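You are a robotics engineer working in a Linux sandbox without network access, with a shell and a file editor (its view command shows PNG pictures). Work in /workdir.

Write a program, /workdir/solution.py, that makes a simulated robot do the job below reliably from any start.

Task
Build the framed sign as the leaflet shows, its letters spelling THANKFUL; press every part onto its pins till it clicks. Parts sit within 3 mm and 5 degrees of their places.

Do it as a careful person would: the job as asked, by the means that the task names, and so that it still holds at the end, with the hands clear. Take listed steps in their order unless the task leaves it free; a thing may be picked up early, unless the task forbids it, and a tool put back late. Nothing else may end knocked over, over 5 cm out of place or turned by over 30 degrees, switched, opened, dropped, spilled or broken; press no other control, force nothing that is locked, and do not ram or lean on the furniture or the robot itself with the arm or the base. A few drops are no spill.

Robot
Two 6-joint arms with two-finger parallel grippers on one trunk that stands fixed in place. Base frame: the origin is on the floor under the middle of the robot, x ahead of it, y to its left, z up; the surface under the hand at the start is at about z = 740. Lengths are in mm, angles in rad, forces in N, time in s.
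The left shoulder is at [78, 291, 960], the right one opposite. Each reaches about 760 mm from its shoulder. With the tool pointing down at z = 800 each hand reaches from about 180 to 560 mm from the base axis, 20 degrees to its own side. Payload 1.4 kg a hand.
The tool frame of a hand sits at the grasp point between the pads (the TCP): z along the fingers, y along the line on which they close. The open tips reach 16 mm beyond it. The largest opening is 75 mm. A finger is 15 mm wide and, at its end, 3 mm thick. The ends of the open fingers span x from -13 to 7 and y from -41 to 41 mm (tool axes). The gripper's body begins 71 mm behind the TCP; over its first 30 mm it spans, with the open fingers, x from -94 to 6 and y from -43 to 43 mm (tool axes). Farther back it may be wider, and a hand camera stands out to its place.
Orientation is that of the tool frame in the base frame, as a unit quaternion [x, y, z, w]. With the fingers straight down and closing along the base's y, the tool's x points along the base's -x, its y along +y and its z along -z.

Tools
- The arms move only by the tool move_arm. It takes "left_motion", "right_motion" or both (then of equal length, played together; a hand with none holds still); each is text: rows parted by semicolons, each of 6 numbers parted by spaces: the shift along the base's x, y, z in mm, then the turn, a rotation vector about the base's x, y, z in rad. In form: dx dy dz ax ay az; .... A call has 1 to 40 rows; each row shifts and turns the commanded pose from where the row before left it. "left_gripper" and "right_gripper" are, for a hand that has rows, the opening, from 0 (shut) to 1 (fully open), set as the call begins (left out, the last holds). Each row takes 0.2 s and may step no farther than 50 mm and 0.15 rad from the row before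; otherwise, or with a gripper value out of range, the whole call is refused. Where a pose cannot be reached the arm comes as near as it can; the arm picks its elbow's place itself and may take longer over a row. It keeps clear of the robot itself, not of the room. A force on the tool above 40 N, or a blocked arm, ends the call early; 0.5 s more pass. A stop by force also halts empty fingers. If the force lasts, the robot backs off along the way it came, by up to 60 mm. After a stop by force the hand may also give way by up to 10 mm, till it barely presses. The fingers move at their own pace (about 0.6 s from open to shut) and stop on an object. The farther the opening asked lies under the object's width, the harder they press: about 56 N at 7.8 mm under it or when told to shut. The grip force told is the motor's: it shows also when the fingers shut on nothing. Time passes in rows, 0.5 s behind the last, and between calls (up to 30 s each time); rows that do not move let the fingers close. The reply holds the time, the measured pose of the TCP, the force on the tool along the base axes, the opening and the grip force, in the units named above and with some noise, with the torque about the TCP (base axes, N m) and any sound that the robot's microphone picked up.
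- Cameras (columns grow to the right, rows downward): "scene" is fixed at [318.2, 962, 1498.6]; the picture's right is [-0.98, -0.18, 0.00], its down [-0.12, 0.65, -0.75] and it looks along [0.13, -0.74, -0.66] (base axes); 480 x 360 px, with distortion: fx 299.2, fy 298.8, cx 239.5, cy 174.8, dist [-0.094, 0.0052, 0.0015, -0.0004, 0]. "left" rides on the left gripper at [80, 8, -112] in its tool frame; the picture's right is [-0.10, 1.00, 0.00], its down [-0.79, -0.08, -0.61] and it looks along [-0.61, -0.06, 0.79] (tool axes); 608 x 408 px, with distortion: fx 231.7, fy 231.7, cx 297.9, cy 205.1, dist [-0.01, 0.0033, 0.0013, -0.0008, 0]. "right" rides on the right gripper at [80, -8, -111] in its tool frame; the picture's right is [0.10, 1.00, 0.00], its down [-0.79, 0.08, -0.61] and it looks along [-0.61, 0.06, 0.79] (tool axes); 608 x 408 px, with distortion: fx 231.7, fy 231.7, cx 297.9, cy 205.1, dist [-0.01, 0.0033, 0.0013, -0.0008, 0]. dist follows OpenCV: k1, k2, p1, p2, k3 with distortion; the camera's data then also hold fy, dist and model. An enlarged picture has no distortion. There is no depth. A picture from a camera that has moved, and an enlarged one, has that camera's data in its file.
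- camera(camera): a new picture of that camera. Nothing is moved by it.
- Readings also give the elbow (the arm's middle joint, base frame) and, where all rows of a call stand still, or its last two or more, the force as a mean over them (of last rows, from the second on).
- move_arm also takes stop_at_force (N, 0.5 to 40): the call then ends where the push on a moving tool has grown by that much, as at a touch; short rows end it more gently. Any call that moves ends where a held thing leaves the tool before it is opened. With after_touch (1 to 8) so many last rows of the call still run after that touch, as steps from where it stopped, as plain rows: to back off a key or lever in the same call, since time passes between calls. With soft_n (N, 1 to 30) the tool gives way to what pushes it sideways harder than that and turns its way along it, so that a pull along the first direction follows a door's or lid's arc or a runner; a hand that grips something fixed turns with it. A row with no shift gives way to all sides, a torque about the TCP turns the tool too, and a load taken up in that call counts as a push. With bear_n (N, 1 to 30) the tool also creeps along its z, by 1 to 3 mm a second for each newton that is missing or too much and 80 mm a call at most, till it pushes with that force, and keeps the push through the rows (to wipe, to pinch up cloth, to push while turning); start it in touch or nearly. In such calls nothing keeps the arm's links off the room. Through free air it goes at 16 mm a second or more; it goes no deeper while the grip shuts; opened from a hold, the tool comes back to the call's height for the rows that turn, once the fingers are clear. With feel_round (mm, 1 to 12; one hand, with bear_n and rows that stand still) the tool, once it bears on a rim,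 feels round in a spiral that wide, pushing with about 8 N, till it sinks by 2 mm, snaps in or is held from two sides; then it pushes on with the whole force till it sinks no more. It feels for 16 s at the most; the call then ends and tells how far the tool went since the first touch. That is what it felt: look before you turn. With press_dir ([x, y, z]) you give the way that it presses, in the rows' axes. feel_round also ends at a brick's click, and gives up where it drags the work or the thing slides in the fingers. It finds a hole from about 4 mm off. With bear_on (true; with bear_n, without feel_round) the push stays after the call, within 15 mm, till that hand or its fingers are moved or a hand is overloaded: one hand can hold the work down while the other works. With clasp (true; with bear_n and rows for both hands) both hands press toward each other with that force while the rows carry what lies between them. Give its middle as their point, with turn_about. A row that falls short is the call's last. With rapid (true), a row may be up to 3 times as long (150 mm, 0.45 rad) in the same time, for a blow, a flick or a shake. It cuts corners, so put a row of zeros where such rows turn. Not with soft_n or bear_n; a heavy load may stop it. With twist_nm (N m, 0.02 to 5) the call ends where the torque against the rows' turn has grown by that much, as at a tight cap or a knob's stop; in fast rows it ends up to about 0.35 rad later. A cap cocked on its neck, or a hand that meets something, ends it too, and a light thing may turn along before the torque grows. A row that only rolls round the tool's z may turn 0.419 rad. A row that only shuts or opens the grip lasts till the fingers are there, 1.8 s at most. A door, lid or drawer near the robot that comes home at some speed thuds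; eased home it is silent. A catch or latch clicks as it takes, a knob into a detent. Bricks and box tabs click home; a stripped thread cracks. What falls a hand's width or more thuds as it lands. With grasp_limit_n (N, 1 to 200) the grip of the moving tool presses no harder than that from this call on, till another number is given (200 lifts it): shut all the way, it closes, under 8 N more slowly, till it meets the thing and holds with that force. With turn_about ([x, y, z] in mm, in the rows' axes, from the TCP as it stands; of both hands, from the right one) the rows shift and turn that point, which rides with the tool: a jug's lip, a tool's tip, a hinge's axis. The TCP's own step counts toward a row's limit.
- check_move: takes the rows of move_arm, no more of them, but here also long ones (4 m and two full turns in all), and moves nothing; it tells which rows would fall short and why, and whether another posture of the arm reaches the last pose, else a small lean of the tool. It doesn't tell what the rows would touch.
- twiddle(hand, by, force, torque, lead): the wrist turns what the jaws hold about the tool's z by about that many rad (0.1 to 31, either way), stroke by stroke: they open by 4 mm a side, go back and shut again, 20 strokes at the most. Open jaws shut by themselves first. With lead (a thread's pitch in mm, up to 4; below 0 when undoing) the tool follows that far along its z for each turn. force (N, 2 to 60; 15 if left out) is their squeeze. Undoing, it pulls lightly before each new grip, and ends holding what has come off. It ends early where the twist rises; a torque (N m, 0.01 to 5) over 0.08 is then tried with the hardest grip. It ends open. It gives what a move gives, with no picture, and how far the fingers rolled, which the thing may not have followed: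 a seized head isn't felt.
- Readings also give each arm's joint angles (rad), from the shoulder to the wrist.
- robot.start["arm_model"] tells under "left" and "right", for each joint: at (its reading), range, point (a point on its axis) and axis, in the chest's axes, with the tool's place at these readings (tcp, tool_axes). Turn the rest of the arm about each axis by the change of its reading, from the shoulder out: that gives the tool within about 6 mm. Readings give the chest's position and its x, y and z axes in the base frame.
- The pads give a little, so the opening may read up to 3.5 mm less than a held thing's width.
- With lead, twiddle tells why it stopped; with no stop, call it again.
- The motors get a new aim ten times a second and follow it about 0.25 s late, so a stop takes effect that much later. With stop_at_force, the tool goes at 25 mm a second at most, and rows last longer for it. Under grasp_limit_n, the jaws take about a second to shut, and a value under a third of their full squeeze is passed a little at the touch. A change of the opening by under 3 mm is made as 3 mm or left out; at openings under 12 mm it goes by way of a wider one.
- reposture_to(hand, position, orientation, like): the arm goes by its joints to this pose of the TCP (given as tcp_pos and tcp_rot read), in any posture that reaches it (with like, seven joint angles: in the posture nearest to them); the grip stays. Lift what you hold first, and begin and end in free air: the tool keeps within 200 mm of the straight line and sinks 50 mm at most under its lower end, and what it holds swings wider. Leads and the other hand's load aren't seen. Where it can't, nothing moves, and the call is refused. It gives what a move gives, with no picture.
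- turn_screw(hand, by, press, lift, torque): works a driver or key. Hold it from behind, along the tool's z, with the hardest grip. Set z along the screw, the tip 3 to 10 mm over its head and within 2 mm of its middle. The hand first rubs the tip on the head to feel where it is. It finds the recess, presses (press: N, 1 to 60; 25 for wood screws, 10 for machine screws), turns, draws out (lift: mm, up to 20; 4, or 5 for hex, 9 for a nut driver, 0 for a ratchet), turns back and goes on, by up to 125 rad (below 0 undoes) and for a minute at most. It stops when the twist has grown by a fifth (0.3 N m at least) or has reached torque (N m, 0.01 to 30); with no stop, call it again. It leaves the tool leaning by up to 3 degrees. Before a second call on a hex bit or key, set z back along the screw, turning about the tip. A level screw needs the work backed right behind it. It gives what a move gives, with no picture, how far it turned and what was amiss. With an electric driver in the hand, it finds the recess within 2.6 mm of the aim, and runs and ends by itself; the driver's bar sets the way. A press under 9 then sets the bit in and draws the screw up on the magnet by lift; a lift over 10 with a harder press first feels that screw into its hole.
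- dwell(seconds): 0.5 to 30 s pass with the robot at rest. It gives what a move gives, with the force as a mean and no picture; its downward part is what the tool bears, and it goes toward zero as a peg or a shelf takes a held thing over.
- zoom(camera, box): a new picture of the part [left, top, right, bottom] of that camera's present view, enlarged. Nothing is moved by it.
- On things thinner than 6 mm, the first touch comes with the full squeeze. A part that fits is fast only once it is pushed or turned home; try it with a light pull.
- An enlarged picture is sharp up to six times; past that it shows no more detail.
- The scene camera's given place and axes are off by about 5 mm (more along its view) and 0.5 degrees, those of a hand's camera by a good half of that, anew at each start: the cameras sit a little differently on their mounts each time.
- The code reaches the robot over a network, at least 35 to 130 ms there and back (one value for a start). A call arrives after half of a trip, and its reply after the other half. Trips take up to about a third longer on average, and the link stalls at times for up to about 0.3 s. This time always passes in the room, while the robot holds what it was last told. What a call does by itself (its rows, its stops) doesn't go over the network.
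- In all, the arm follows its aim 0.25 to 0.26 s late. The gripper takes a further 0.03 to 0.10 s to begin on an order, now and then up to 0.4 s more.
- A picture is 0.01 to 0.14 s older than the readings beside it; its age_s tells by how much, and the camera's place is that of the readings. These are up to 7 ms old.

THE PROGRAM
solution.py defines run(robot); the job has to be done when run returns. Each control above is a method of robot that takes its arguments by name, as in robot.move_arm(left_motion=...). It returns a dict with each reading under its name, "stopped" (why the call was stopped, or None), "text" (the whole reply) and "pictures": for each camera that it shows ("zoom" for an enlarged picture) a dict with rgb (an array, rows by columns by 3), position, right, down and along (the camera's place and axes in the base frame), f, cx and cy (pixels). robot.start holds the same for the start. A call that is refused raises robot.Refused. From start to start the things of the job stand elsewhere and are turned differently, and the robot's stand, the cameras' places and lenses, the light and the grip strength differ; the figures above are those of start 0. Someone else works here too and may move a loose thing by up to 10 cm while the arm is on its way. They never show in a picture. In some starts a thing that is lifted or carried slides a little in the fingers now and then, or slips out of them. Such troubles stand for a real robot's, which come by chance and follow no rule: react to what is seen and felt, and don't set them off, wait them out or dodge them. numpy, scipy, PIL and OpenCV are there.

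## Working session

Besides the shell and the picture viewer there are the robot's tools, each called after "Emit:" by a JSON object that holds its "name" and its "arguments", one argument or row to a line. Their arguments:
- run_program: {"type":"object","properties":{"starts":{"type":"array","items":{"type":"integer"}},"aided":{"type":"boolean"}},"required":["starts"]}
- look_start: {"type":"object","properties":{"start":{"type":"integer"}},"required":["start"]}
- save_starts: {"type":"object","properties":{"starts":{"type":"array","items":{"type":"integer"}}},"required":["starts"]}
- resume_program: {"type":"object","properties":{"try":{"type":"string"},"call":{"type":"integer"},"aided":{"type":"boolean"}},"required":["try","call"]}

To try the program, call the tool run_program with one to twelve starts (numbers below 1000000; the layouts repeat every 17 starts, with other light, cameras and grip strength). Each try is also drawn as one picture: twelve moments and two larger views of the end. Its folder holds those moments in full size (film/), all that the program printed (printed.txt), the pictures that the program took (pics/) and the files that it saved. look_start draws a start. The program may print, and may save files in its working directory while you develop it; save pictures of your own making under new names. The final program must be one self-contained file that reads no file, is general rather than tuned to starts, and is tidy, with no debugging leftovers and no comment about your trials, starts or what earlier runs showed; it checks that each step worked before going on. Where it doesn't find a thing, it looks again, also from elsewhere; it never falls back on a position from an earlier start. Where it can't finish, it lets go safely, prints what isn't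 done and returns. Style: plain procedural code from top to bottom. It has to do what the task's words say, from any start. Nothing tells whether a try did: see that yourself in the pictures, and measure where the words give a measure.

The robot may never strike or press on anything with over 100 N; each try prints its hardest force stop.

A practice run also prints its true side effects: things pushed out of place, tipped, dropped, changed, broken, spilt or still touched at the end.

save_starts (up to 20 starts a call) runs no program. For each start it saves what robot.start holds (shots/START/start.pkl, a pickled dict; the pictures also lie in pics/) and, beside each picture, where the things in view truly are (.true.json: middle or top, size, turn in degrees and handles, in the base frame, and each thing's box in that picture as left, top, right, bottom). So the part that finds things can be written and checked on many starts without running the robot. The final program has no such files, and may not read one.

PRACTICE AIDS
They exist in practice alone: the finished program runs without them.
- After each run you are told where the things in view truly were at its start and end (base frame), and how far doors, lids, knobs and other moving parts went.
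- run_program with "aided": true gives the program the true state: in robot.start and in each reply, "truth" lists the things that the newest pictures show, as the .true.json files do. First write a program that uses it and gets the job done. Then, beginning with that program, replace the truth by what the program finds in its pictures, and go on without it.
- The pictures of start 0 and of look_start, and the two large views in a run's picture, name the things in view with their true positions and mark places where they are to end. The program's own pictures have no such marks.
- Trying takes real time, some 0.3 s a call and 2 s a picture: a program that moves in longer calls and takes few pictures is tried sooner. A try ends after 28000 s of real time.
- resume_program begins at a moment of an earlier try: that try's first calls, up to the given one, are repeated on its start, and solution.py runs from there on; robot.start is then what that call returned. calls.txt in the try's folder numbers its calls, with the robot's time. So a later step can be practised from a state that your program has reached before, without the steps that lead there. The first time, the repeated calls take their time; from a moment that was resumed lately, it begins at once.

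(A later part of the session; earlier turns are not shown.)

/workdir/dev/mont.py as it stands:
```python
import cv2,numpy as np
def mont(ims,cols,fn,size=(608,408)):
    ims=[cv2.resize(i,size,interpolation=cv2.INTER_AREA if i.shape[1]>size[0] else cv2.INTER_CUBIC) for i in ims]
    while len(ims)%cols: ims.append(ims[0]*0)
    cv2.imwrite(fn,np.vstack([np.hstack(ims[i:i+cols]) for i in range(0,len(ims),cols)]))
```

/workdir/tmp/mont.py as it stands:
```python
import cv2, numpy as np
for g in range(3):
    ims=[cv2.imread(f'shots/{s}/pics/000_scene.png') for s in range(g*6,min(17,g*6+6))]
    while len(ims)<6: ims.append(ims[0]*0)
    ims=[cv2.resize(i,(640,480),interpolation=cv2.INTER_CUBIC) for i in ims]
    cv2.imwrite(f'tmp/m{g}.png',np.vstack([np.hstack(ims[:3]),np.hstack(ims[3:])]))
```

Emit:
{"name": "run_program", "arguments": {
  "starts": [0,1,2,3,4,5,6,7,8],
  "aided": true
}}

```text
start 0: the program ran to its end; ended at 47 s after 38 calls; force stops 0; side effects: none; picture: runs/010_start0/film.png
truly, at the start (base frame, mm): sign board middle [358.0, 26.0, 751.0], turned -1.0 degrees; two-pin plank middle [548.0, 325.0, 749.0], turned -97.0 degrees; four-pin plank middle [648.0, 372.0, 749.0], turned -93.0 degrees; word plank middle [640.0, -32.0, 753.0], turned -108.0 degrees; long frame rail middle [437.0, 464.0, 753.0], turned -86.0 degrees; long frame rail middle [309.0, 489.0, 753.0], turned 104.0 degrees; short frame rail middle [549.0, -345.0, 753.0], turned 0.0 degrees; short frame rail middle [717.0, -265.0, 753.0], turned -80.0 degrees; t-shaped letter middle [600.0, -600.0, 745.0], turned -89.0 degrees; h-shaped letter middle [380.0, -345.0, 745.0], turned 124.0 degrees; a-shaped letter middle [439.0, -165.0, 745.0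], turned -146.0 degrees; n-shaped letter middle [211.0, -279.0, 745.0], turned 139.0 degrees; k-shaped letter middle [281.0, -133.0, 745.0], turned -164.0 degrees; f-shaped letter middle [323.0, -211.0, 745.0], turned 89.0 degrees; u-shaped letter middle [668.0, -470.0, 745.0], turned -36.0 degrees; l-shaped letter middle [805.0, -347.0, 745.0], turned -86.0 degrees
truly, at the end (base frame, mm): sign board middle [358.0, 26.0, 751.0], turned -1.0 degrees; two-pin plank middle [548.0, 325.0, 749.0], turned -97.0 degrees; four-pin plank middle [648.0, 372.0, 749.0], turned -93.0 degrees; word plank middle [640.0, -32.0, 753.0], turned -108.0 degrees; long frame rail middle [437.0, 464.0, 753.0], turned -86.0 degrees; long frame rail middle [309.0, 489.0, 753.0], turned 104.0 degrees; short frame rail middle [549.0, -345.0, 753.0], turned 0.0 degrees; short frame rail middle [717.0, -265.0, 753.0], turned -80.0 degrees; t-shaped letter middle [600.0, -600.0, 745.0], turned -89.0 degrees; h-shaped letter middle [380.0, -345.0, 745.0], turned 124.0 degrees; a-shaped letter middle [439.0, -165.0, 745.0], turned -146.0 degrees; n-shaped letter middle [211.0, -279.0, 745.0], turned 139.0 degrees; k-shaped letter middle [281.0, -133.0, 745.0], turned -164.0 degrees; f-shaped letter middle [323.0, -211.0, 745.0], turned 89.0 degrees; u-shaped letter middle [668.0, -470.0, 745.0], turned -36.0 degrees; l-shaped letter middle [805.0, -347.0, 745.0], turned -86.0 degrees
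1798098264.3725219 25.80812668800354 [('s', 0), ('m', 1.4), ('m', 0.7), ('m', 0.9), ('z', 1.1), ('m', 0.8), ('z', 0.6), ('m', 0.7), ('z', 0.7), ('m', 0.7), ('z', 0.5), ('m', 0.8), ('z', 0.5), ('m', 1.5), ('z', 0.6), ('z', 0.4), ('z', 0.5), ('m', 0.4), ('d', 0.4), ('z', 0.6), ('m', 0.5), ('m', 0.6), ('z', 1.2), ('m', 0.8), ('z', 0.5), ('m', 0.7), ('z', 0.5), ('m', 0.7), ('z', 0.7), ('m', 0.8), ('z', 0.5), ('m', 1.4), ('z', 0.6), ('z', 0.4), ('z', 0.4), ('m', 0.4), ('d', 0.4), ('z', 0.5), ('m', 0.5)]

start 1: the program ran to its end; ended at 49 s after 38 calls; force stops 0; side effects: none; picture: runs/010_start1/film.png
truly, at the start (base frame, mm): sign board middle [511.0, 42.0, 751.0], turned -89.0 degrees; two-pin plank middle [546.0, 417.0, 749.0], turned -88.0 degrees; four-pin plank middle [749.0, 490.0, 749.0], turned 77.0 degrees; word plank middle [686.0, 112.0, 753.0], turned -96.0 degrees; long frame rail middle [410.0, 497.0, 753.0], turned -90.0 degrees; long frame rail middle [224.0, 307.0, 753.0], turned 110.0 degrees; short frame rail middle [558.0, -275.0, 753.0], turned 0.0 degrees; short frame rail middle [711.0, -332.0, 753.0], turned 95.0 degrees; t-shaped letter middle [659.0, -400.0, 745.0], turned -89.0 degrees; h-shaped letter middle [680.0, -175.0, 745.0], turned 174.0 degrees; a-shaped letter middle [371.0, -411.0, 745.0], turned 49.0 degrees; n-shaped letter middle [266.0, -142.0, 745.0], turned 64.0 degrees; k-shaped letter middle [418.0, -231.0, 745.0], turned -67.0 degrees; f-shaped letter middle [705.0, -506.0, 745.0], turned 156.0 degrees; u-shaped letter middle [290.0, 102.0, 745.0], turned -73.0 degrees; l-shaped letter middle [321.0, -240.0, 745.0], turned 74.0 degrees
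truly, at the end (base frame, mm): sign board middle [511.0, 42.0, 751.0], turned -89.0 degrees; two-pin plank middle [546.0, 417.0, 749.0], turned -88.0 degrees; four-pin plank middle [749.0, 490.0, 749.0], turned 77.0 degrees; word plank middle [686.0, 112.0, 753.0], turned -96.0 degrees; long frame rail middle [410.0, 497.0, 753.0], turned -90.0 degrees; long frame rail middle [224.0, 307.0, 753.0], turned 110.0 degrees; short frame rail middle [558.0, -275.0, 753.0], turned 0.0 degrees; short frame rail middle [711.0, -332.0, 753.0], turned 95.0 degrees; t-shaped letter middle [659.0, -400.0, 745.0], turned -89.0 degrees; h-shaped letter middle [680.0, -175.0, 745.0], turned 174.0 degrees; a-shaped letter middle [371.0, -411.0, 745.0], turned 49.0 degrees; n-shaped letter middle [266.0, -142.0, 745.0], turned 64.0 degrees; k-shaped letter middle [418.0, -231.0, 745.0], turned -67.0 degrees; f-shaped letter middle [705.0, -506.0, 745.0], turned 156.0 degrees; u-shaped letter middle [290.0, 102.0, 745.0], turned -73.0 degrees; l-shaped letter middle [321.0, -240.0, 745.0], turned 74.0 degrees
1798098248.5497887 30.622970819473267 [('s', 0), ('m', 1.6), ('m', 0.8), ('m', 0.9), ('z', 1.0), ('m', 0.8), ('z', 0.5), ('m', 0.8), ('z', 0.9), ('m', 0.9), ('z', 0.7), ('m', 0.9), ('z', 0.7), ('m', 1.6), ('z', 0.8), ('z', 0.7), ('z', 0.6), ('m', 0.7), ('d', 0.4), ('z', 0.5), ('m', 0.6), ('m', 0.8), ('z', 0.9), ('m', 1.2), ('z', 0.6), ('m', 0.9), ('z', 0.9), ('m', 1.1), ('z', 1.1), ('m', 0.8), ('z', 0.7), ('m', 1.7), ('z', 0.6), ('z', 0.6), ('z', 0.4), ('m', 0.5), ('d', 0.4), ('z', 0.5), ('m', 0.5)]

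start 2: the program ran to its end; ended at 45 s after 38 calls; force stops 0; side effects: none; picture: runs/010_start2/film.png
truly, at the start (base frame, mm): sign board middle [427.0, 130.0, 751.0], turned -3.0 degrees; two-pin plank middle [561.0, 451.0, 749.0], turned -88.0 degrees; four-pin plank middle [672.0, 468.0, 749.0], turned -91.0 degrees; word plank middle [676.0, 116.0, 753.0], turned -90.0 degrees; long frame rail middle [285.0, 540.0, 753.0], turned 65.0 degrees; long frame rail middle [422.0, 536.0, 753.0], turned -99.0 degrees; short frame rail middle [481.0, -119.0, 753.0], turned 36.0 degrees; short frame rail middle [605.0, -221.0, 753.0], turned -5.0 degrees; t-shaped letter middle [304.0, -221.0, 745.0], turned -15.0 degrees; h-shaped letter middle [295.0, -295.0, 745.0], turned 163.0 degrees; a-shaped letter middle [613.0, -41.0, 745.0], turned -175.0 degrees; n-shaped letter middle [679.0, -298.0, 745.0], turned 19.0 degrees; k-shaped letter middle [557.0, -541.0, 745.0], turned 157.0 degrees; f-shaped letter middle [482.0, -458.0, 745.0], turned 121.0 degrees; u-shaped letter middle [307.0, -104.0, 745.0], turned 114.0 degrees; l-shaped letter middle [467.0, -355.0, 745.0], turned -150.0 degrees
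truly, at the end (base frame, mm): sign board middle [427.0, 130.0, 751.0], turned -3.0 degrees; two-pin plank middle [561.0, 451.0, 749.0], turned -88.0 degrees; four-pin plank middle [672.0, 468.0, 749.0], turned -91.0 degrees; word plank middle [676.0, 116.0, 753.0], turned -90.0 degrees; long frame rail middle [285.0, 540.0, 753.0], turned 65.0 degrees; long frame rail middle [422.0, 536.0, 753.0], turned -99.0 degrees; short frame rail middle [481.0, -119.0, 753.0], turned 36.0 degrees; short frame rail middle [605.0, -221.0, 753.0], turned -5.0 degrees; t-shaped letter middle [304.0, -221.0, 745.0], turned -15.0 degrees; h-shaped letter middle [295.0, -295.0, 745.0], turned 163.0 degrees; a-shaped letter middle [613.0, -41.0, 745.0], turned -175.0 degrees; n-shaped letter middle [679.0, -298.0, 745.0], turned 19.0 degrees; k-shaped letter middle [557.0, -541.0, 745.0], turned 157.0 degrees; f-shaped letter middle [482.0, -458.0, 745.0], turned 121.0 degrees; u-shaped letter middle [307.0, -104.0, 745.0], turned 114.0 degrees; l-shaped letter middle [467.0, -355.0, 745.0], turned -150.0 degrees
1798098248.397492 28.852755784988403 [('s', 0), ('m', 1.8), ('m', 0.9), ('m', 1.0), ('z', 0.8), ('m', 1.0), ('z', 0.7), ('m', 0.9), ('z', 0.7), ('m', 0.8), ('z', 0.5), ('m', 0.9), ('z', 0.6), ('m', 1.7), ('z', 0.7), ('z', 0.6), ('z', 0.4), ('m', 0.4), ('d', 0.4), ('z', 0.5), ('m', 0.5), ('m', 0.7), ('z', 1.2), ('m', 1.0), ('z', 0.5), ('m', 1.0), ('z', 0.6), ('m', 0.7), ('z', 0.9), ('m', 0.8), ('z', 0.6), ('m', 1.6), ('z', 0.7), ('z', 0.5), ('z', 0.4), ('m', 0.3), ('d', 0.3), ('z', 0.6), ('m', 0.5)]

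start 3: the program ran to its end; ended at 49 s after 38 calls; force stops 0; side effects: none; picture: runs/010_start3/film.png
truly, at the start (base frame, mm): sign board middle [442.0, 19.0, 751.0], turned -88.0 degrees; two-pin plank middle [605.0, 375.0, 749.0], turned -90.0 degrees; four-pin plank middle [739.0, 396.0, 749.0], turned 87.0 degrees; word plank middle [735.0, -70.0, 753.0], turned -91.0 degrees; long frame rail middle [273.0, 279.0, 753.0], turned 91.0 degrees; long frame rail middle [534.0, 399.0, 753.0], turned -86.0 degrees; short frame rail middle [608.0, -325.0, 753.0], turned 0.0 degrees; short frame rail middle [667.0, -350.0, 753.0], turned 0.0 degrees; h-shaped letter middle [591.0, -492.0, 745.0], turned 135.0 degrees; a-shaped letter middle [524.0, -237.0, 745.0], turned 24.0 degrees; n-shaped letter middle [597.0, 21.0, 745.0], turned 126.0 degrees; k-shaped letter middle [338.0, -253.0, 745.0], turned 28.0 degrees; f-shaped letter middle [544.0, -379.0, 745.0], turned 135.0 degrees; u-shaped letter middle [434.0, -376.0, 745.0], turned -17.0 degrees; l-shaped letter middle [407.0, -285.0, 745.0], turned 119.0 degrees; olive sprig middle [446.0, 315.0, 745.0], turned -72.0 degrees
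truly, at the end (base frame, mm): sign board middle [442.0, 19.0, 751.0], turned -88.0 degrees; two-pin plank middle [605.0, 375.0, 749.0], turned -90.0 degrees; four-pin plank middle [739.0, 396.0, 749.0], turned 87.0 degrees; word plank middle [735.0, -70.0, 753.0], turned -91.0 degrees; long frame rail middle [273.0, 279.0, 753.0], turned 91.0 degrees; long frame rail middle [534.0, 399.0, 753.0], turned -86.0 degrees; short frame rail middle [608.0, -325.0, 753.0], turned 0.0 degrees; short frame rail middle [667.0, -350.0, 753.0], turned 0.0 degrees; h-shaped letter middle [591.0, -492.0, 745.0], turned 135.0 degrees; a-shaped letter middle [524.0, -237.0, 745.0], turned 24.0 degrees; n-shaped letter middle [597.0, 21.0, 745.0], turned 126.0 degrees; k-shaped letter middle [338.0, -253.0, 745.0], turned 28.0 degrees; f-shaped letter middle [544.0, -379.0, 745.0], turned 135.0 degrees; u-shaped letter middle [434.0, -376.0, 745.0], turned -17.0 degrees; l-shaped letter middle [407.0, -285.0, 745.0], turned 119.0 degrees; olive sprig middle [446.0, 315.0, 745.0], turned -72.0 degrees
1798098248.4909213 30.323729276657104 [('s', 0), ('m', 1.5), ('m', 0.8), ('m', 1.1), ('z', 1.0), ('m', 0.8), ('z', 1.0), ('m', 0.8), ('z', 0.9), ('m', 1.1), ('z', 0.6), ('m', 0.9), ('z', 0.6), ('m', 1.6), ('z', 0.6), ('z', 0.6), ('z', 0.6), ('m', 0.7), ('d', 0.5), ('z', 0.5), ('m', 0.7), ('m', 0.8), ('z', 0.8), ('m', 1.1), ('z', 0.6), ('m', 0.9), ('z', 0.6), ('m', 0.9), ('z', 0.8), ('m', 0.9), ('z', 0.7), ('m', 1.7), ('z', 0.6), ('z', 0.6), ('z', 0.6), ('m', 0.5), ('d', 0.4), ('z', 0.6), ('m', 0.6)]

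start 4: the program ran to its end; ended at 47 s after 38 calls; force stops 0; side effects: none; picture: runs/010_start4/film.png
truly, at the start (base frame, mm): sign board middle [514.0, -48.0, 751.0], turned -88.0 degrees; two-pin plank middle [283.0, 355.0, 749.0], turned -93.0 degrees; four-pin plank middle [559.0, 323.0, 749.0], turned -91.0 degrees; word plank middle [670.0, -50.0, 753.0], turned -90.0 degrees; long frame rail middle [397.0, 437.0, 753.0], turned -95.0 degrees; long frame rail middle [470.0, 400.0, 753.0], turned -86.0 degrees; short frame rail middle [560.0, -389.0, 753.0], turned 1.0 degrees; short frame rail middle [742.0, -315.0, 753.0], turned -60.0 degrees; t-shaped letter middle [493.0, -431.0, 745.0], turned -126.0 degrees; h-shaped letter middle [339.0, -644.0, 745.0], turned 67.0 degrees; a-shaped letter middle [319.0, -396.0, 745.0], turned 160.0 degrees; n-shaped letter middle [340.0, -68.0, 745.0], turned -105.0 degrees; k-shaped letter middle [330.0, -218.0, 745.0], turned 80.0 degrees; f-shaped letter middle [402.0, -437.0, 745.0], turned -65.0 degrees; u-shaped letter middle [462.0, -315.0, 745.0], turned 61.0 degrees; l-shaped letter middle [310.0, -303.0, 745.0], turned 161.0 degrees
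truly, at the end (base frame, mm): sign board middle [514.0, -48.0, 751.0], turned -88.0 degrees; two-pin plank middle [283.0, 355.0, 749.0], turned -93.0 degrees; four-pin plank middle [559.0, 323.0, 749.0], turned -91.0 degrees; word plank middle [670.0, -50.0, 753.0], turned -90.0 degrees; long frame rail middle [397.0, 437.0, 753.0], turned -95.0 degrees; long frame rail middle [470.0, 400.0, 753.0], turned -86.0 degrees; short frame rail middle [560.0, -389.0, 753.0], turned 1.0 degrees; short frame rail middle [742.0, -315.0, 753.0], turned -60.0 degrees; t-shaped letter middle [493.0, -431.0, 745.0], turned -126.0 degrees; h-shaped letter middle [339.0, -644.0, 745.0], turned 67.0 degrees; a-shaped letter middle [319.0, -396.0, 745.0], turned 160.0 degrees; n-shaped letter middle [340.0, -68.0, 745.0], turned -105.0 degrees; k-shaped letter middle [330.0, -218.0, 745.0], turned 80.0 degrees; f-shaped letter middle [402.0, -437.0, 745.0], turned -65.0 degrees; u-shaped letter middle [462.0, -315.0, 745.0], turned 61.0 degrees; l-shaped letter middle [310.0, -303.0, 745.0], turned 161.0 degrees
1798098281.2540772 24.9577419757843 [('s', 0), ('m', 1.7), ('m', 0.7), ('m', 0.8), ('z', 0.8), ('m', 0.8), ('z', 0.6), ('m', 0.7), ('z', 0.6), ('m', 0.8), ('z', 0.5), ('m', 0.8), ('z', 0.5), ('m', 1.5), ('z', 0.7), ('z', 0.4), ('z', 0.4), ('m', 0.4), ('d', 0.3), ('z', 0.4), ('m', 0.4), ('m', 0.7), ('z', 0.7), ('m', 0.8), ('z', 0.5), ('m', 0.7), ('z', 0.5), ('m', 0.7), ('z', 0.6), ('m', 0.8), ('z', 0.6), ('m', 1.5), ('z', 0.6), ('z', 0.4), ('z', 0.4), ('m', 0.4), ('d', 0.3), ('z', 0.4), ('m', 0.4)]

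start 5: the program ran to its end; ended at 48 s after 38 calls; force stops 0; side effects: none; picture: runs/010_start5/film.png
truly, at the start (base frame, mm): sign board middle [500.0, 0.0, 751.0], turned -90.0 degrees; two-pin plank middle [536.0, 424.0, 749.0], turned -92.0 degrees; four-pin plank middle [640.0, 442.0, 749.0], turned -87.0 degrees; word plank middle [691.0, -59.0, 753.0], turned -96.0 degrees; long frame rail middle [460.0, 364.0, 753.0], turned 91.0 degrees; long frame rail middle [310.0, 404.0, 753.0], turned -90.0 degrees; short frame rail middle [683.0, -263.0, 753.0], turned -99.0 degrees; short frame rail middle [392.0, -620.0, 753.0], turned 117.0 degrees; t-shaped letter middle [718.0, -399.0, 745.0], turned -28.0 degrees; h-shaped letter middle [536.0, -465.0, 745.0], turned -119.0 degrees; a-shaped letter middle [390.0, -387.0, 745.0], turned 79.0 degrees; n-shaped letter middle [459.0, -371.0, 745.0], turned -166.0 degrees; k-shaped letter middle [407.0, -263.0, 745.0], turned -12.0 degrees; f-shaped letter middle [322.0, -117.0, 745.0], turned 106.0 degrees; u-shaped letter middle [312.0, -395.0, 745.0], turned 147.0 degrees; l-shaped letter middle [590.0, -346.0, 745.0], turned -145.0 degrees
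truly, at the end (base frame, mm): sign board middle [500.0, 0.0, 751.0], turned -90.0 degrees; two-pin plank middle [536.0, 424.0, 749.0], turned -92.0 degrees; four-pin plank middle [640.0, 442.0, 749.0], turned -87.0 degrees; word plank middle [691.0, -59.0, 753.0], turned -96.0 degrees; long frame rail middle [460.0, 364.0, 753.0], turned 91.0 degrees; long frame rail middle [310.0, 404.0, 753.0], turned -90.0 degrees; short frame rail middle [683.0, -263.0, 753.0], turned -99.0 degrees; short frame rail middle [392.0, -620.0, 753.0], turned 117.0 degrees; t-shaped letter middle [718.0, -399.0, 745.0], turned -28.0 degrees; h-shaped letter middle [536.0, -465.0, 745.0], turned -119.0 degrees; a-shaped letter middle [390.0, -387.0, 745.0], turned 79.0 degrees; n-shaped letter middle [459.0, -371.0, 745.0], turned -166.0 degrees; k-shaped letter middle [407.0, -263.0, 745.0], turned -12.0 degrees; f-shaped letter middle [322.0, -117.0, 745.0], turned 106.0 degrees; u-shaped letter middle [312.0, -395.0, 745.0], turned 147.0 degrees; l-shaped letter middle [590.0, -346.0, 745.0], turned -145.0 degrees
1798098264.4727507 27.579922914505005 [('s', 0), ('m', 1.7), ('m', 1.0), ('m', 1.0), ('z', 1.1), ('m', 0.9), ('z', 0.7), ('m', 0.9), ('z', 0.7), ('m', 0.8), ('z', 0.6), ('m', 0.8), ('z', 0.5), ('m', 1.4), ('z', 0.7), ('z', 0.4), ('z', 0.6), ('m', 0.4), ('d', 0.3), ('z', 0.8), ('m', 0.5), ('m', 0.7), ('z', 0.7), ('m', 0.8), ('z', 0.5), ('m', 0.7), ('z', 0.5), ('m', 0.7), ('z', 0.8), ('m', 0.8), ('z', 0.5), ('m', 1.6), ('z', 0.7), ('z', 0.5), ('z', 0.4), ('m', 0.6), ('d', 0.3), ('z', 0.5), ('m', 0.5)]

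start 6: the program ran to its end; ended at 47 s after 38 calls; force stops 0; side effects: none; picture: runs/010_start6/film.png
truly, at the start (base frame, mm): sign board middle [500.0, -100.0, 751.0], turned -90.0 degrees; two-pin plank middle [591.0, 264.0, 749.0], turned -90.0 degrees; four-pin plank middle [728.0, 323.0, 749.0], turned -67.0 degrees; word plank middle [695.0, -63.0, 753.0], turned -86.0 degrees; long frame rail middle [320.0, 404.0, 753.0], turned 108.0 degrees; long frame rail middle [451.0, 360.0, 753.0], turned 87.0 degrees; short frame rail middle [562.0, -429.0, 753.0], turned 7.0 degrees; short frame rail middle [736.0, -547.0, 753.0], turned -167.0 degrees; t-shaped letter middle [478.0, -381.0, 745.0], turned -153.0 degrees; h-shaped letter middle [508.0, -577.0, 745.0], turned 77.0 degrees; a-shaped letter middle [571.0, -687.0, 745.0], turned 4.0 degrees; n-shaped letter middle [309.0, -191.0, 745.0], turned -152.0 degrees; k-shaped letter middle [463.0, -462.0, 745.0], turned -151.0 degrees; f-shaped letter middle [718.0, -356.0, 745.0], turned 6.0 degrees; u-shaped letter middle [334.0, -338.0, 745.0], turned 102.0 degrees; l-shaped letter middle [677.0, -286.0, 745.0], turned -43.0 degrees
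truly, at the end (base frame, mm): sign board middle [500.0, -100.0, 751.0], turned -90.0 degrees; two-pin plank middle [591.0, 264.0, 749.0], turned -90.0 degrees; four-pin plank middle [728.0, 323.0, 749.0], turned -67.0 degrees; word plank middle [695.0, -63.0, 753.0], turned -86.0 degrees; long frame rail middle [320.0, 404.0, 753.0], turned 108.0 degrees; long frame rail middle [451.0, 360.0, 753.0], turned 87.0 degrees; short frame rail middle [562.0, -429.0, 753.0], turned 7.0 degrees; short frame rail middle [736.0, -547.0, 753.0], turned -167.0 degrees; t-shaped letter middle [478.0, -381.0, 745.0], turned -153.0 degrees; h-shaped letter middle [508.0, -577.0, 745.0], turned 77.0 degrees; a-shaped letter middle [571.0, -687.0, 745.0], turned 4.0 degrees; n-shaped letter middle [309.0, -191.0, 745.0], turned -152.0 degrees; k-shaped letter middle [463.0, -462.0, 745.0], turned -151.0 degrees; f-shaped letter middle [718.0, -356.0, 745.0], turned 6.0 degrees; u-shaped letter middle [334.0, -338.0, 745.0], turned 102.0 degrees; l-shaped letter middle [677.0, -286.0, 745.0], turned -43.0 degrees
1798098267.4309745 27.286277770996094 [('s', 0), ('m', 1.0), ('m', 1.0), ('m', 0.9), ('z', 1.0), ('m', 1.0), ('z', 0.7), ('m', 0.8), ('z', 0.8), ('m', 0.7), ('z', 0.6), ('m', 0.8), ('z', 0.6), ('m', 1.4), ('z', 1.1), ('z', 0.7), ('z', 0.6), ('m', 0.5), ('d', 0.4), ('z', 0.5), ('m', 0.5), ('m', 0.6), ('z', 0.7), ('m', 0.9), ('z', 0.5), ('m', 0.7), ('z', 0.5), ('m', 0.8), ('z', 0.6), ('m', 0.8), ('z', 0.6), ('m', 1.6), ('z', 0.6), ('z', 0.4), ('z', 0.5), ('m', 0.4), ('d', 0.3), ('z', 0.5), ('m', 0.6)]

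start 7: the program ran to its end; ended at 49 s after 38 calls; force stops 0; side effects: none; picture: runs/010_start7/film.png
truly, at the start (base frame, mm): sign board middle [388.0, -47.0, 751.0], turned -10.0 degrees; two-pin plank middle [565.0, 358.0, 749.0], turned -92.0 degrees; four-pin plank middle [666.0, 322.0, 749.0], turned -90.0 degrees; word plank middle [654.0, -16.0, 753.0], turned -100.0 degrees; long frame rail middle [325.0, 382.0, 753.0], turned 122.0 degrees; long frame rail middle [488.0, 390.0, 753.0], turned -91.0 degrees; short frame rail middle [321.0, -331.0, 753.0], turned 6.0 degrees; short frame rail middle [746.0, -319.0, 753.0], turned 172.0 degrees; t-shaped letter middle [426.0, -489.0, 745.0], turned -110.0 degrees; h-shaped letter middle [522.0, -481.0, 745.0], turned -119.0 degrees; a-shaped letter middle [246.0, -413.0, 745.0], turned 73.0 degrees; n-shaped letter middle [533.0, -319.0, 745.0], turned -173.0 degrees; k-shaped letter middle [431.0, -679.0, 745.0], turned -7.0 degrees; f-shaped letter middle [651.0, -348.0, 745.0], turned 80.0 degrees; u-shaped letter middle [399.0, -364.0, 745.0], turned -50.0 degrees; l-shaped letter middle [575.0, -246.0, 745.0], turned -40.0 degrees
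truly, at the end (base frame, mm): sign board middle [388.0, -47.0, 751.0], turned -10.0 degrees; two-pin plank middle [565.0, 358.0, 749.0], turned -92.0 degrees; four-pin plank middle [666.0, 322.0, 749.0], turned -90.0 degrees; word plank middle [654.0, -16.0, 753.0], turned -100.0 degrees; long frame rail middle [325.0, 382.0, 753.0], turned 122.0 degrees; long frame rail middle [488.0, 390.0, 753.0], turned -91.0 degrees; short frame rail middle [321.0, -331.0, 753.0], turned 6.0 degrees; short frame rail middle [746.0, -319.0, 753.0], turned 172.0 degrees; t-shaped letter middle [426.0, -489.0, 745.0], turned -110.0 degrees; h-shaped letter middle [522.0, -481.0, 745.0], turned -119.0 degrees; a-shaped letter middle [246.0, -413.0, 745.0], turned 73.0 degrees; n-shaped letter middle [533.0, -319.0, 745.0], turned -173.0 degrees; k-shaped letter middle [431.0, -679.0, 745.0], turned -7.0 degrees; f-shaped letter middle [651.0, -348.0, 745.0], turned 80.0 degrees; u-shaped letter middle [399.0, -364.0, 745.0], turned -50.0 degrees; l-shaped letter middle [575.0, -246.0, 745.0], turned -40.0 degrees
1798098248.391598 32.030991554260254 [('s', 0), ('m', 1.0), ('m', 1.8), ('m', 0.9), ('z', 1.0), ('m', 1.1), ('z', 0.8), ('m', 0.8), ('z', 0.6), ('m', 1.1), ('z', 0.6), ('m', 0.9), ('z', 0.7), ('m', 2.0), ('z', 0.6), ('z', 0.6), ('z', 0.6), ('m', 0.8), ('d', 0.5), ('z', 0.5), ('m', 0.7), ('m', 0.7), ('z', 0.7), ('m', 1.2), ('z', 0.6), ('m', 1.1), ('z', 0.8), ('m', 0.8), ('z', 0.8), ('m', 1.1), ('z', 0.8), ('m', 1.7), ('z', 0.7), ('z', 0.5), ('z', 0.8), ('m', 0.5), ('d', 0.4), ('z', 0.7), ('m', 0.6)]

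start 8: the program ran to its end; ended at 46 s after 38 calls; force stops 0; side effects: none; picture: runs/010_start8/film.png
truly, at the start (base frame, mm): sign board middle [504.0, 19.0, 751.0], turned -92.0 degrees; two-pin plank middle [546.0, 392.0, 749.0], turned -91.0 degrees; four-pin plank middle [743.0, 353.0, 749.0], turned 72.0 degrees; word plank middle [670.0, 0.0, 753.0], turned -90.0 degrees; long frame rail middle [341.0, 505.0, 753.0], turned 117.0 degrees; long frame rail middle [474.0, 425.0, 753.0], turned -84.0 degrees; short frame rail middle [389.0, -354.0, 753.0], turned -91.0 degrees; short frame rail middle [616.0, -338.0, 753.0], turned 0.0 degrees; t-shaped letter middle [348.0, -33.0, 745.0], turned -106.0 degrees; h-shaped letter middle [559.0, -294.0, 745.0], turned 174.0 degrees; a-shaped letter middle [395.0, -435.0, 745.0], turned -28.0 degrees; n-shaped letter middle [430.0, -239.0, 745.0], turned 113.0 degrees; k-shaped letter middle [300.0, -159.0, 745.0], turned 49.0 degrees; f-shaped letter middle [227.0, -235.0, 745.0], turned -92.0 degrees; u-shaped letter middle [244.0, -313.0, 745.0], turned 22.0 degrees; l-shaped letter middle [587.0, -525.0, 745.0], turned -91.0 degrees
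truly, at the end (base frame, mm): sign board middle [504.0, 19.0, 751.0], turned -92.0 degrees; two-pin plank middle [546.0, 392.0, 749.0], turned -91.0 degrees; four-pin plank middle [743.0, 353.0, 749.0], turned 72.0 degrees; word plank middle [670.0, 0.0, 753.0], turned -90.0 degrees; long frame rail middle [341.0, 505.0, 753.0], turned 117.0 degrees; long frame rail middle [474.0, 425.0, 753.0], turned -84.0 degrees; short frame rail middle [389.0, -354.0, 753.0], turned -91.0 degrees; short frame rail middle [616.0, -338.0, 753.0], turned 0.0 degrees; t-shaped letter middle [348.0, -33.0, 745.0], turned -106.0 degrees; h-shaped letter middle [559.0, -294.0, 745.0], turned 174.0 degrees; a-shaped letter middle [395.0, -435.0, 745.0], turned -28.0 degrees; n-shaped letter middle [430.0, -239.0, 745.0], turned 113.0 degrees; k-shaped letter middle [300.0, -159.0, 745.0], turned 49.0 degrees; f-shaped letter middle [227.0, -235.0, 745.0], turned -92.0 degrees; u-shaped letter middle [244.0, -313.0, 745.0], turned 22.0 degrees; l-shaped letter middle [587.0, -525.0, 745.0], turned -91.0 degrees
1798098267.1240466 26.031079530715942 [('s', 0), ('m', 1.5), ('m', 1.0), ('m', 1.0), ('z', 1.0), ('m', 0.9), ('z', 0.9), ('m', 0.7), ('z', 0.8), ('m', 0.8), ('z', 0.5), ('m', 0.8), ('z', 0.5), ('m', 1.5), ('z', 0.8), ('z', 0.6), ('z', 0.5), ('m', 0.4), ('d', 0.3), ('z', 0.4), ('m', 0.4), ('m', 0.6), ('z', 0.6), ('m', 0.9), ('z', 0.4), ('m', 0.8), ('z', 0.5), ('m', 0.7), ('z', 0.6), ('m', 0.7), ('z', 0.5), ('m', 1.4), ('z', 0.6), ('z', 0.4), ('z', 0.4), ('m', 0.4), ('d', 0.3), ('z', 0.5), ('m', 0.5)]
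```

```bash
cd /workdir; cat > tmp/b1.py <<'E'
import sys,pickle,cv2; sys.path.insert(0,'dev')
from mont import mont
ims=[]
for s in range(9):
    L=pickle.load(open(f'runs/010_start{s}/log.pkl','rb'));Z=[l for l in L if l[0]=='zoom']
    for i in ((3,9+2) if s%2 else (1,9+4)): ims.append(cv2.imdecode(Z[i][2]['pictures']['zoom']['rgb'],1)[:,:,::-1])
mont(ims[:16],4,'tmp/x.png',(456,306))
print({k:v for k,v in Z[0][2].items() if k!='pictures'},{k:v for k,v in Z[0][2]['pictures']['zoom'].items() if k!='rgb'}) if 0 else print(Z[0][2].keys(),{k:v for k,v in Z[0][2]['pictures']['zoom'].items() if k!='rgb'},ims[0].shape)
E
python tmp/b1.py
```

```text
dict_keys(['stopped', 'text', '0.99 times; it has an f, cx and cy of its own', 'truth', 'pictures']) {'position': array([ 210. ,  400.1, 1094.9]), 'right': array([-0.4422,  0.8969, -0.0033]), 'down': array([0.7071, 0.3508, 0.6139]), 'along': array([ 0.5518,  0.2691, -0.7894]), 'f': 229.9, 'cx': 296.9, 'cy': 206.8, 'age_s': 0.033} (410, 608, 3)
```

View /workdir/tmp/x.png

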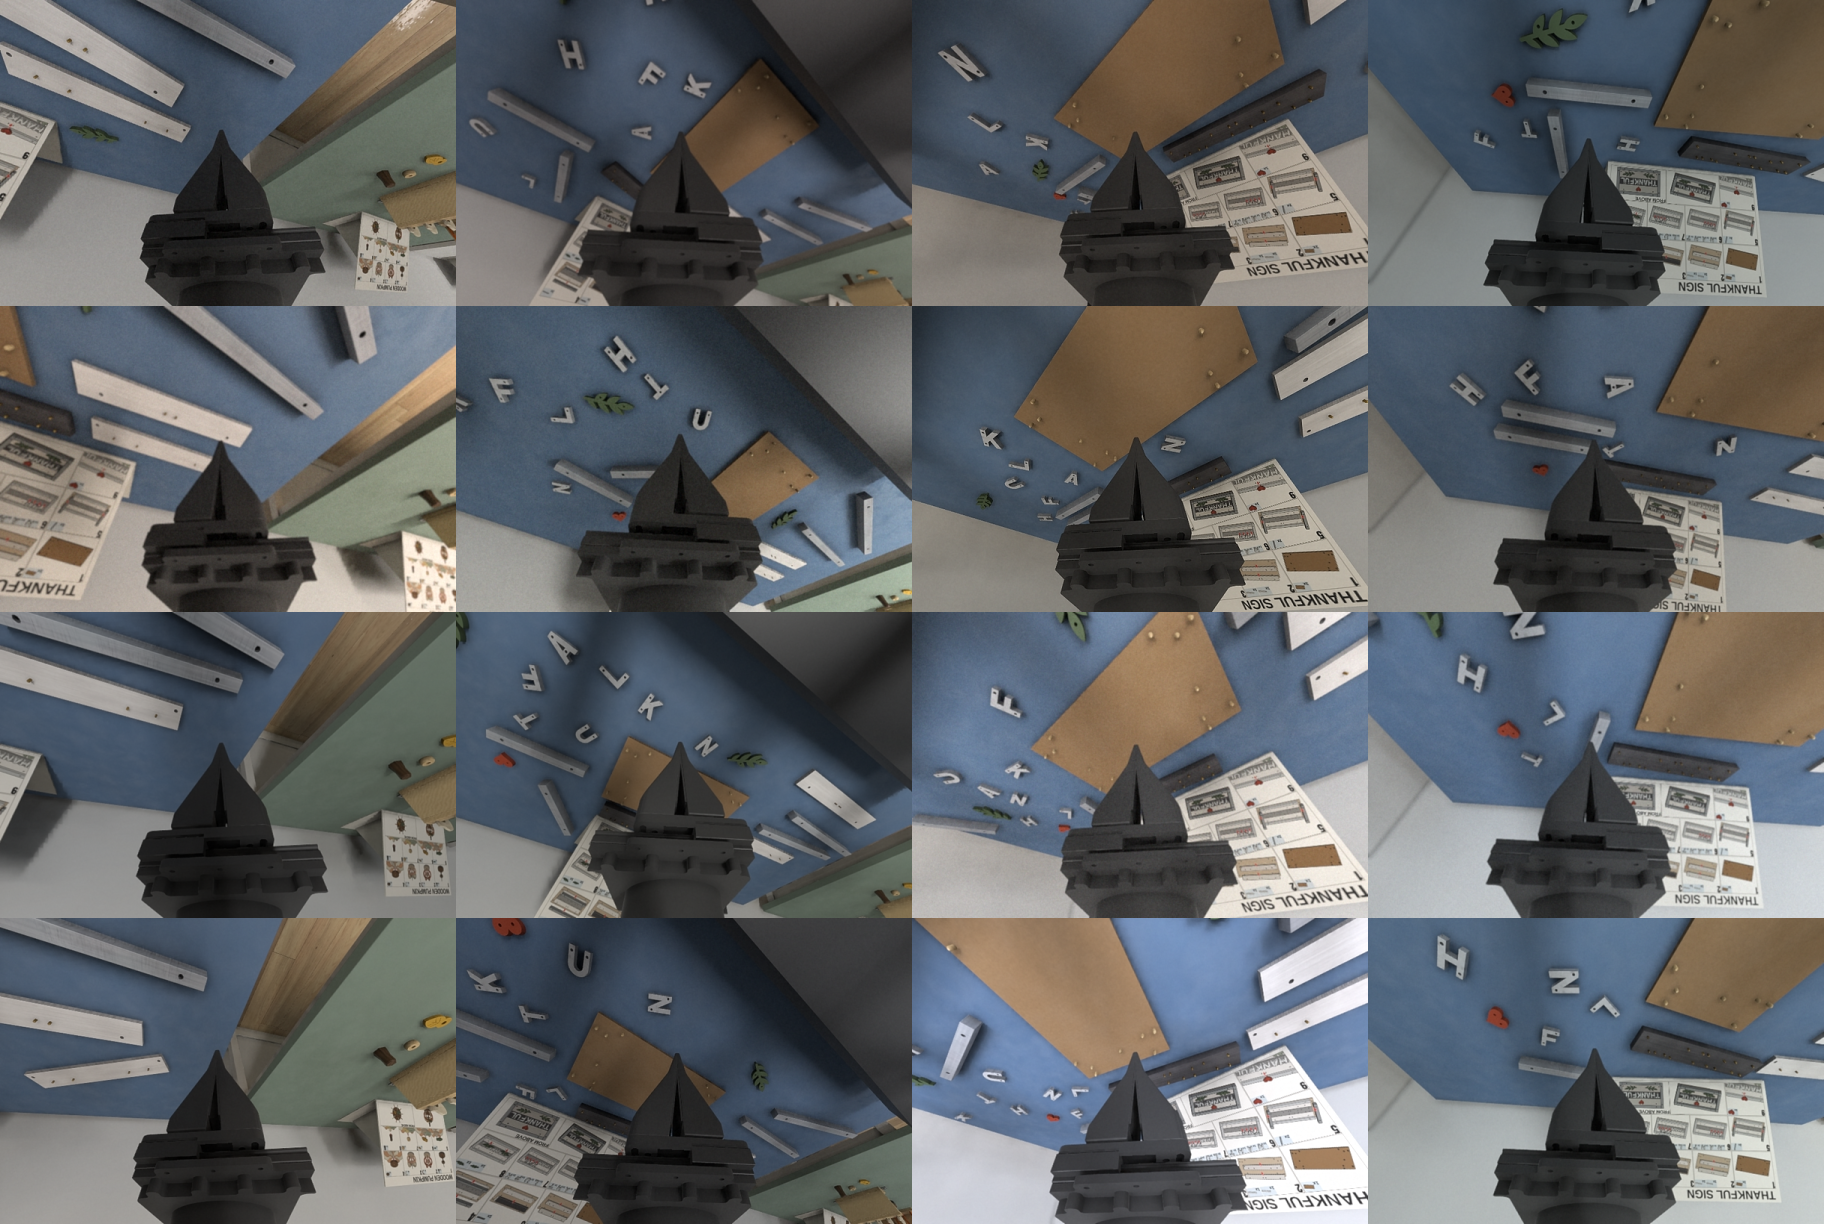

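```bash
cd /workdir; cat > tmp/b2.py <<'E'
import sys,pickle,cv2,numpy as np; sys.path.insert(0,'dev')
from mont import mont
ims=[]
for s in (1,2):
    L=pickle.load(open(f'runs/010_start{s}/log.pkl','rb'));Z=[l for l in L if l[0]=='zoom']
    for i in (5,6,7,8) if s==1 else (14,15,16,17): ims.append((255*(cv2.imdecode(Z[i][2]['pictures']['zoom']['rgb'],1)[:,:,::-1]/255)**.6).astype(np.uint8))
mont(ims[:16],4,'tmp/x.png',(456,306))
E
python tmp/b2.py
```

```text
(no output)
```

View /workdir/tmp/x.png

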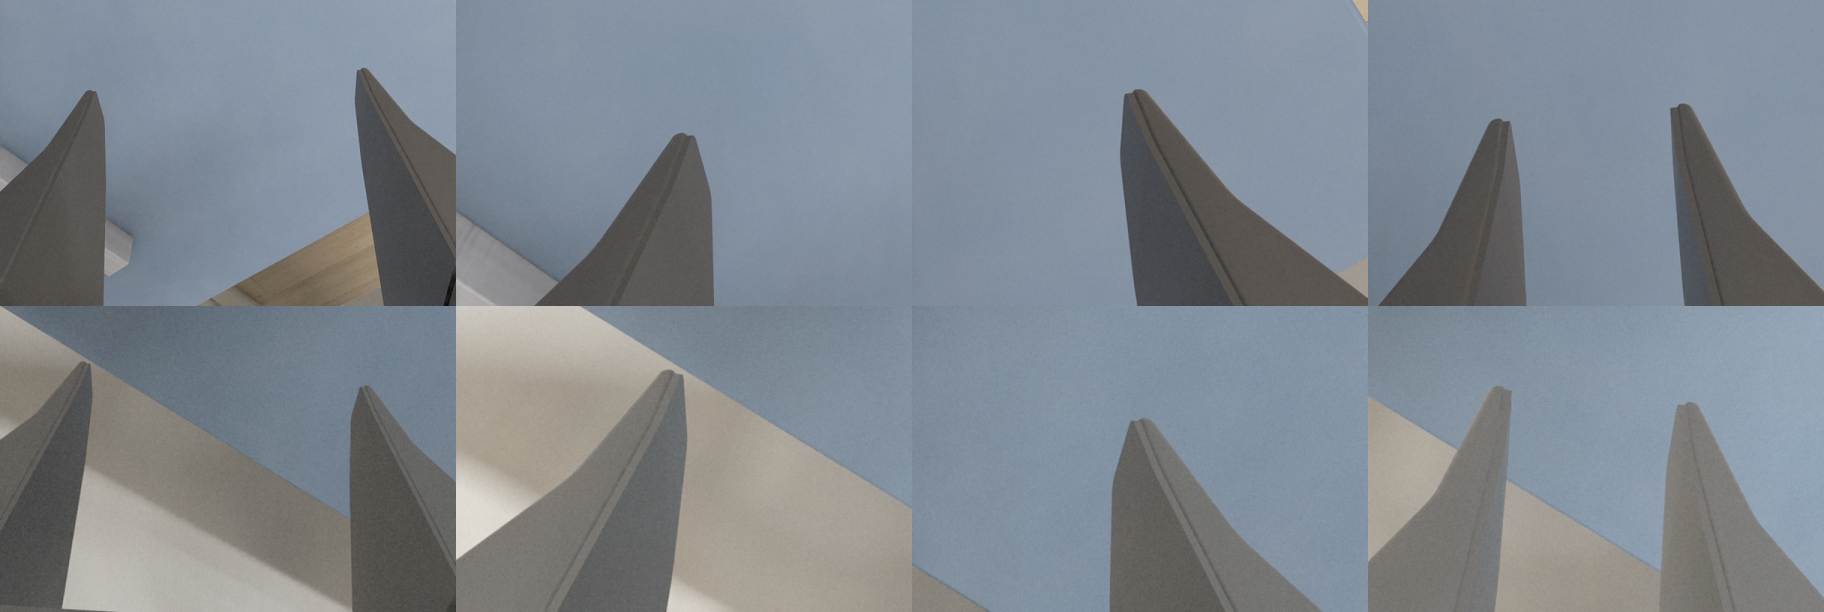

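```bash
cd /workdir; python - <<'E'
import pickle,numpy as np,textwrap
X=pickle.load(open('tmp/X.pkl','rb'))['sprigL'];P=X[:-6].reshape(-1,2);H=X[-5:-1].reshape(2,2)
pins=np.array([[-115.03,5.1],[-67.85,6.95]])
a=np.arctan2(*(pins[1]-pins[0])[::-1])-np.arctan2(*(H[1]-H[0])[::-1]);R=np.array([[np.cos(a),-np.sin(a)],[np.sin(a),np.cos(a)]])
P=P@R.T;H=H@R.T;print(np.degrees(a),H,pins.mean(0)-H.mean(0),P.min(0),P.max(0))
print(textwrap.fill(', '.join('(%.1f, %.1f)'%tuple(p) for p in P).replace(', -',',_-').replace(', ',',_').replace('),_','), '),110).replace('_',' '))
E
```

```text
-0.17735255824921248 [[-30.72922045   3.97435794]
 [ 16.41317482   5.8228834 ]] [-84.28197719   1.12637933] [-50.68056452 -21.01082772] [48.89159823 19.03562432]
(-50.7, 8.0), (-46.0, 3.2), (-39.7, -0.6), (-34.4, -2.6), (-29.3, -3.3), (-23.8, -2.7), (-18.8, -1.0),
(-18.2, -2.0), (-23.6, -5.1), (-28.8, -9.4), (-32.7, -14.5), (-26.7, -15.4), (-19.4, -14.9), (-12.9, -13.1),
(-6.9, -9.5), (-1.7, -3.6), (7.0, -4.5), (7.2, -5.2), (2.3, -9.2), (-2.0, -14.8), (-4.7, -21.0), (2.6, -20.4),
(10.1, -17.9), (15.5, -14.1), (18.9, -10.0), (21.0, -5.9), (29.7, -6.7), (29.9, -7.6), (25.9, -11.4),
(22.9, -15.8), (21.2, -20.0), (27.6, -19.0), (33.9, -16.2), (38.1, -12.4), (40.9, -8.0), (46.3, -8.6),
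(48.1, -7.8), (48.9, -5.8), (47.9, -4.0), (46.6, -3.4), (26.6, -1.0), (24.7, 4.8), (21.2, 9.7), (16.6, 13.2),
(10.6, 15.9), (5.2, 17.0), (6.3, 11.5), (9.1, 5.4), (12.5, 1.0), (12.0, 0.5), (3.5, 1.3), (1.7, 6.5),
(-1.7, 11.4), (-6.4, 15.0), (-13.0, 17.9), (-19.7, 19.0), (-18.5, 14.2), (-15.4, 8.4), (-11.8, 3.9),
(-12.3, 3.3), (-18.2, 4.1), (-22.9, 7.9), (-27.8, 10.3), (-33.4, 11.5), (-39.5, 11.3), (-45.9, 10.0)
```

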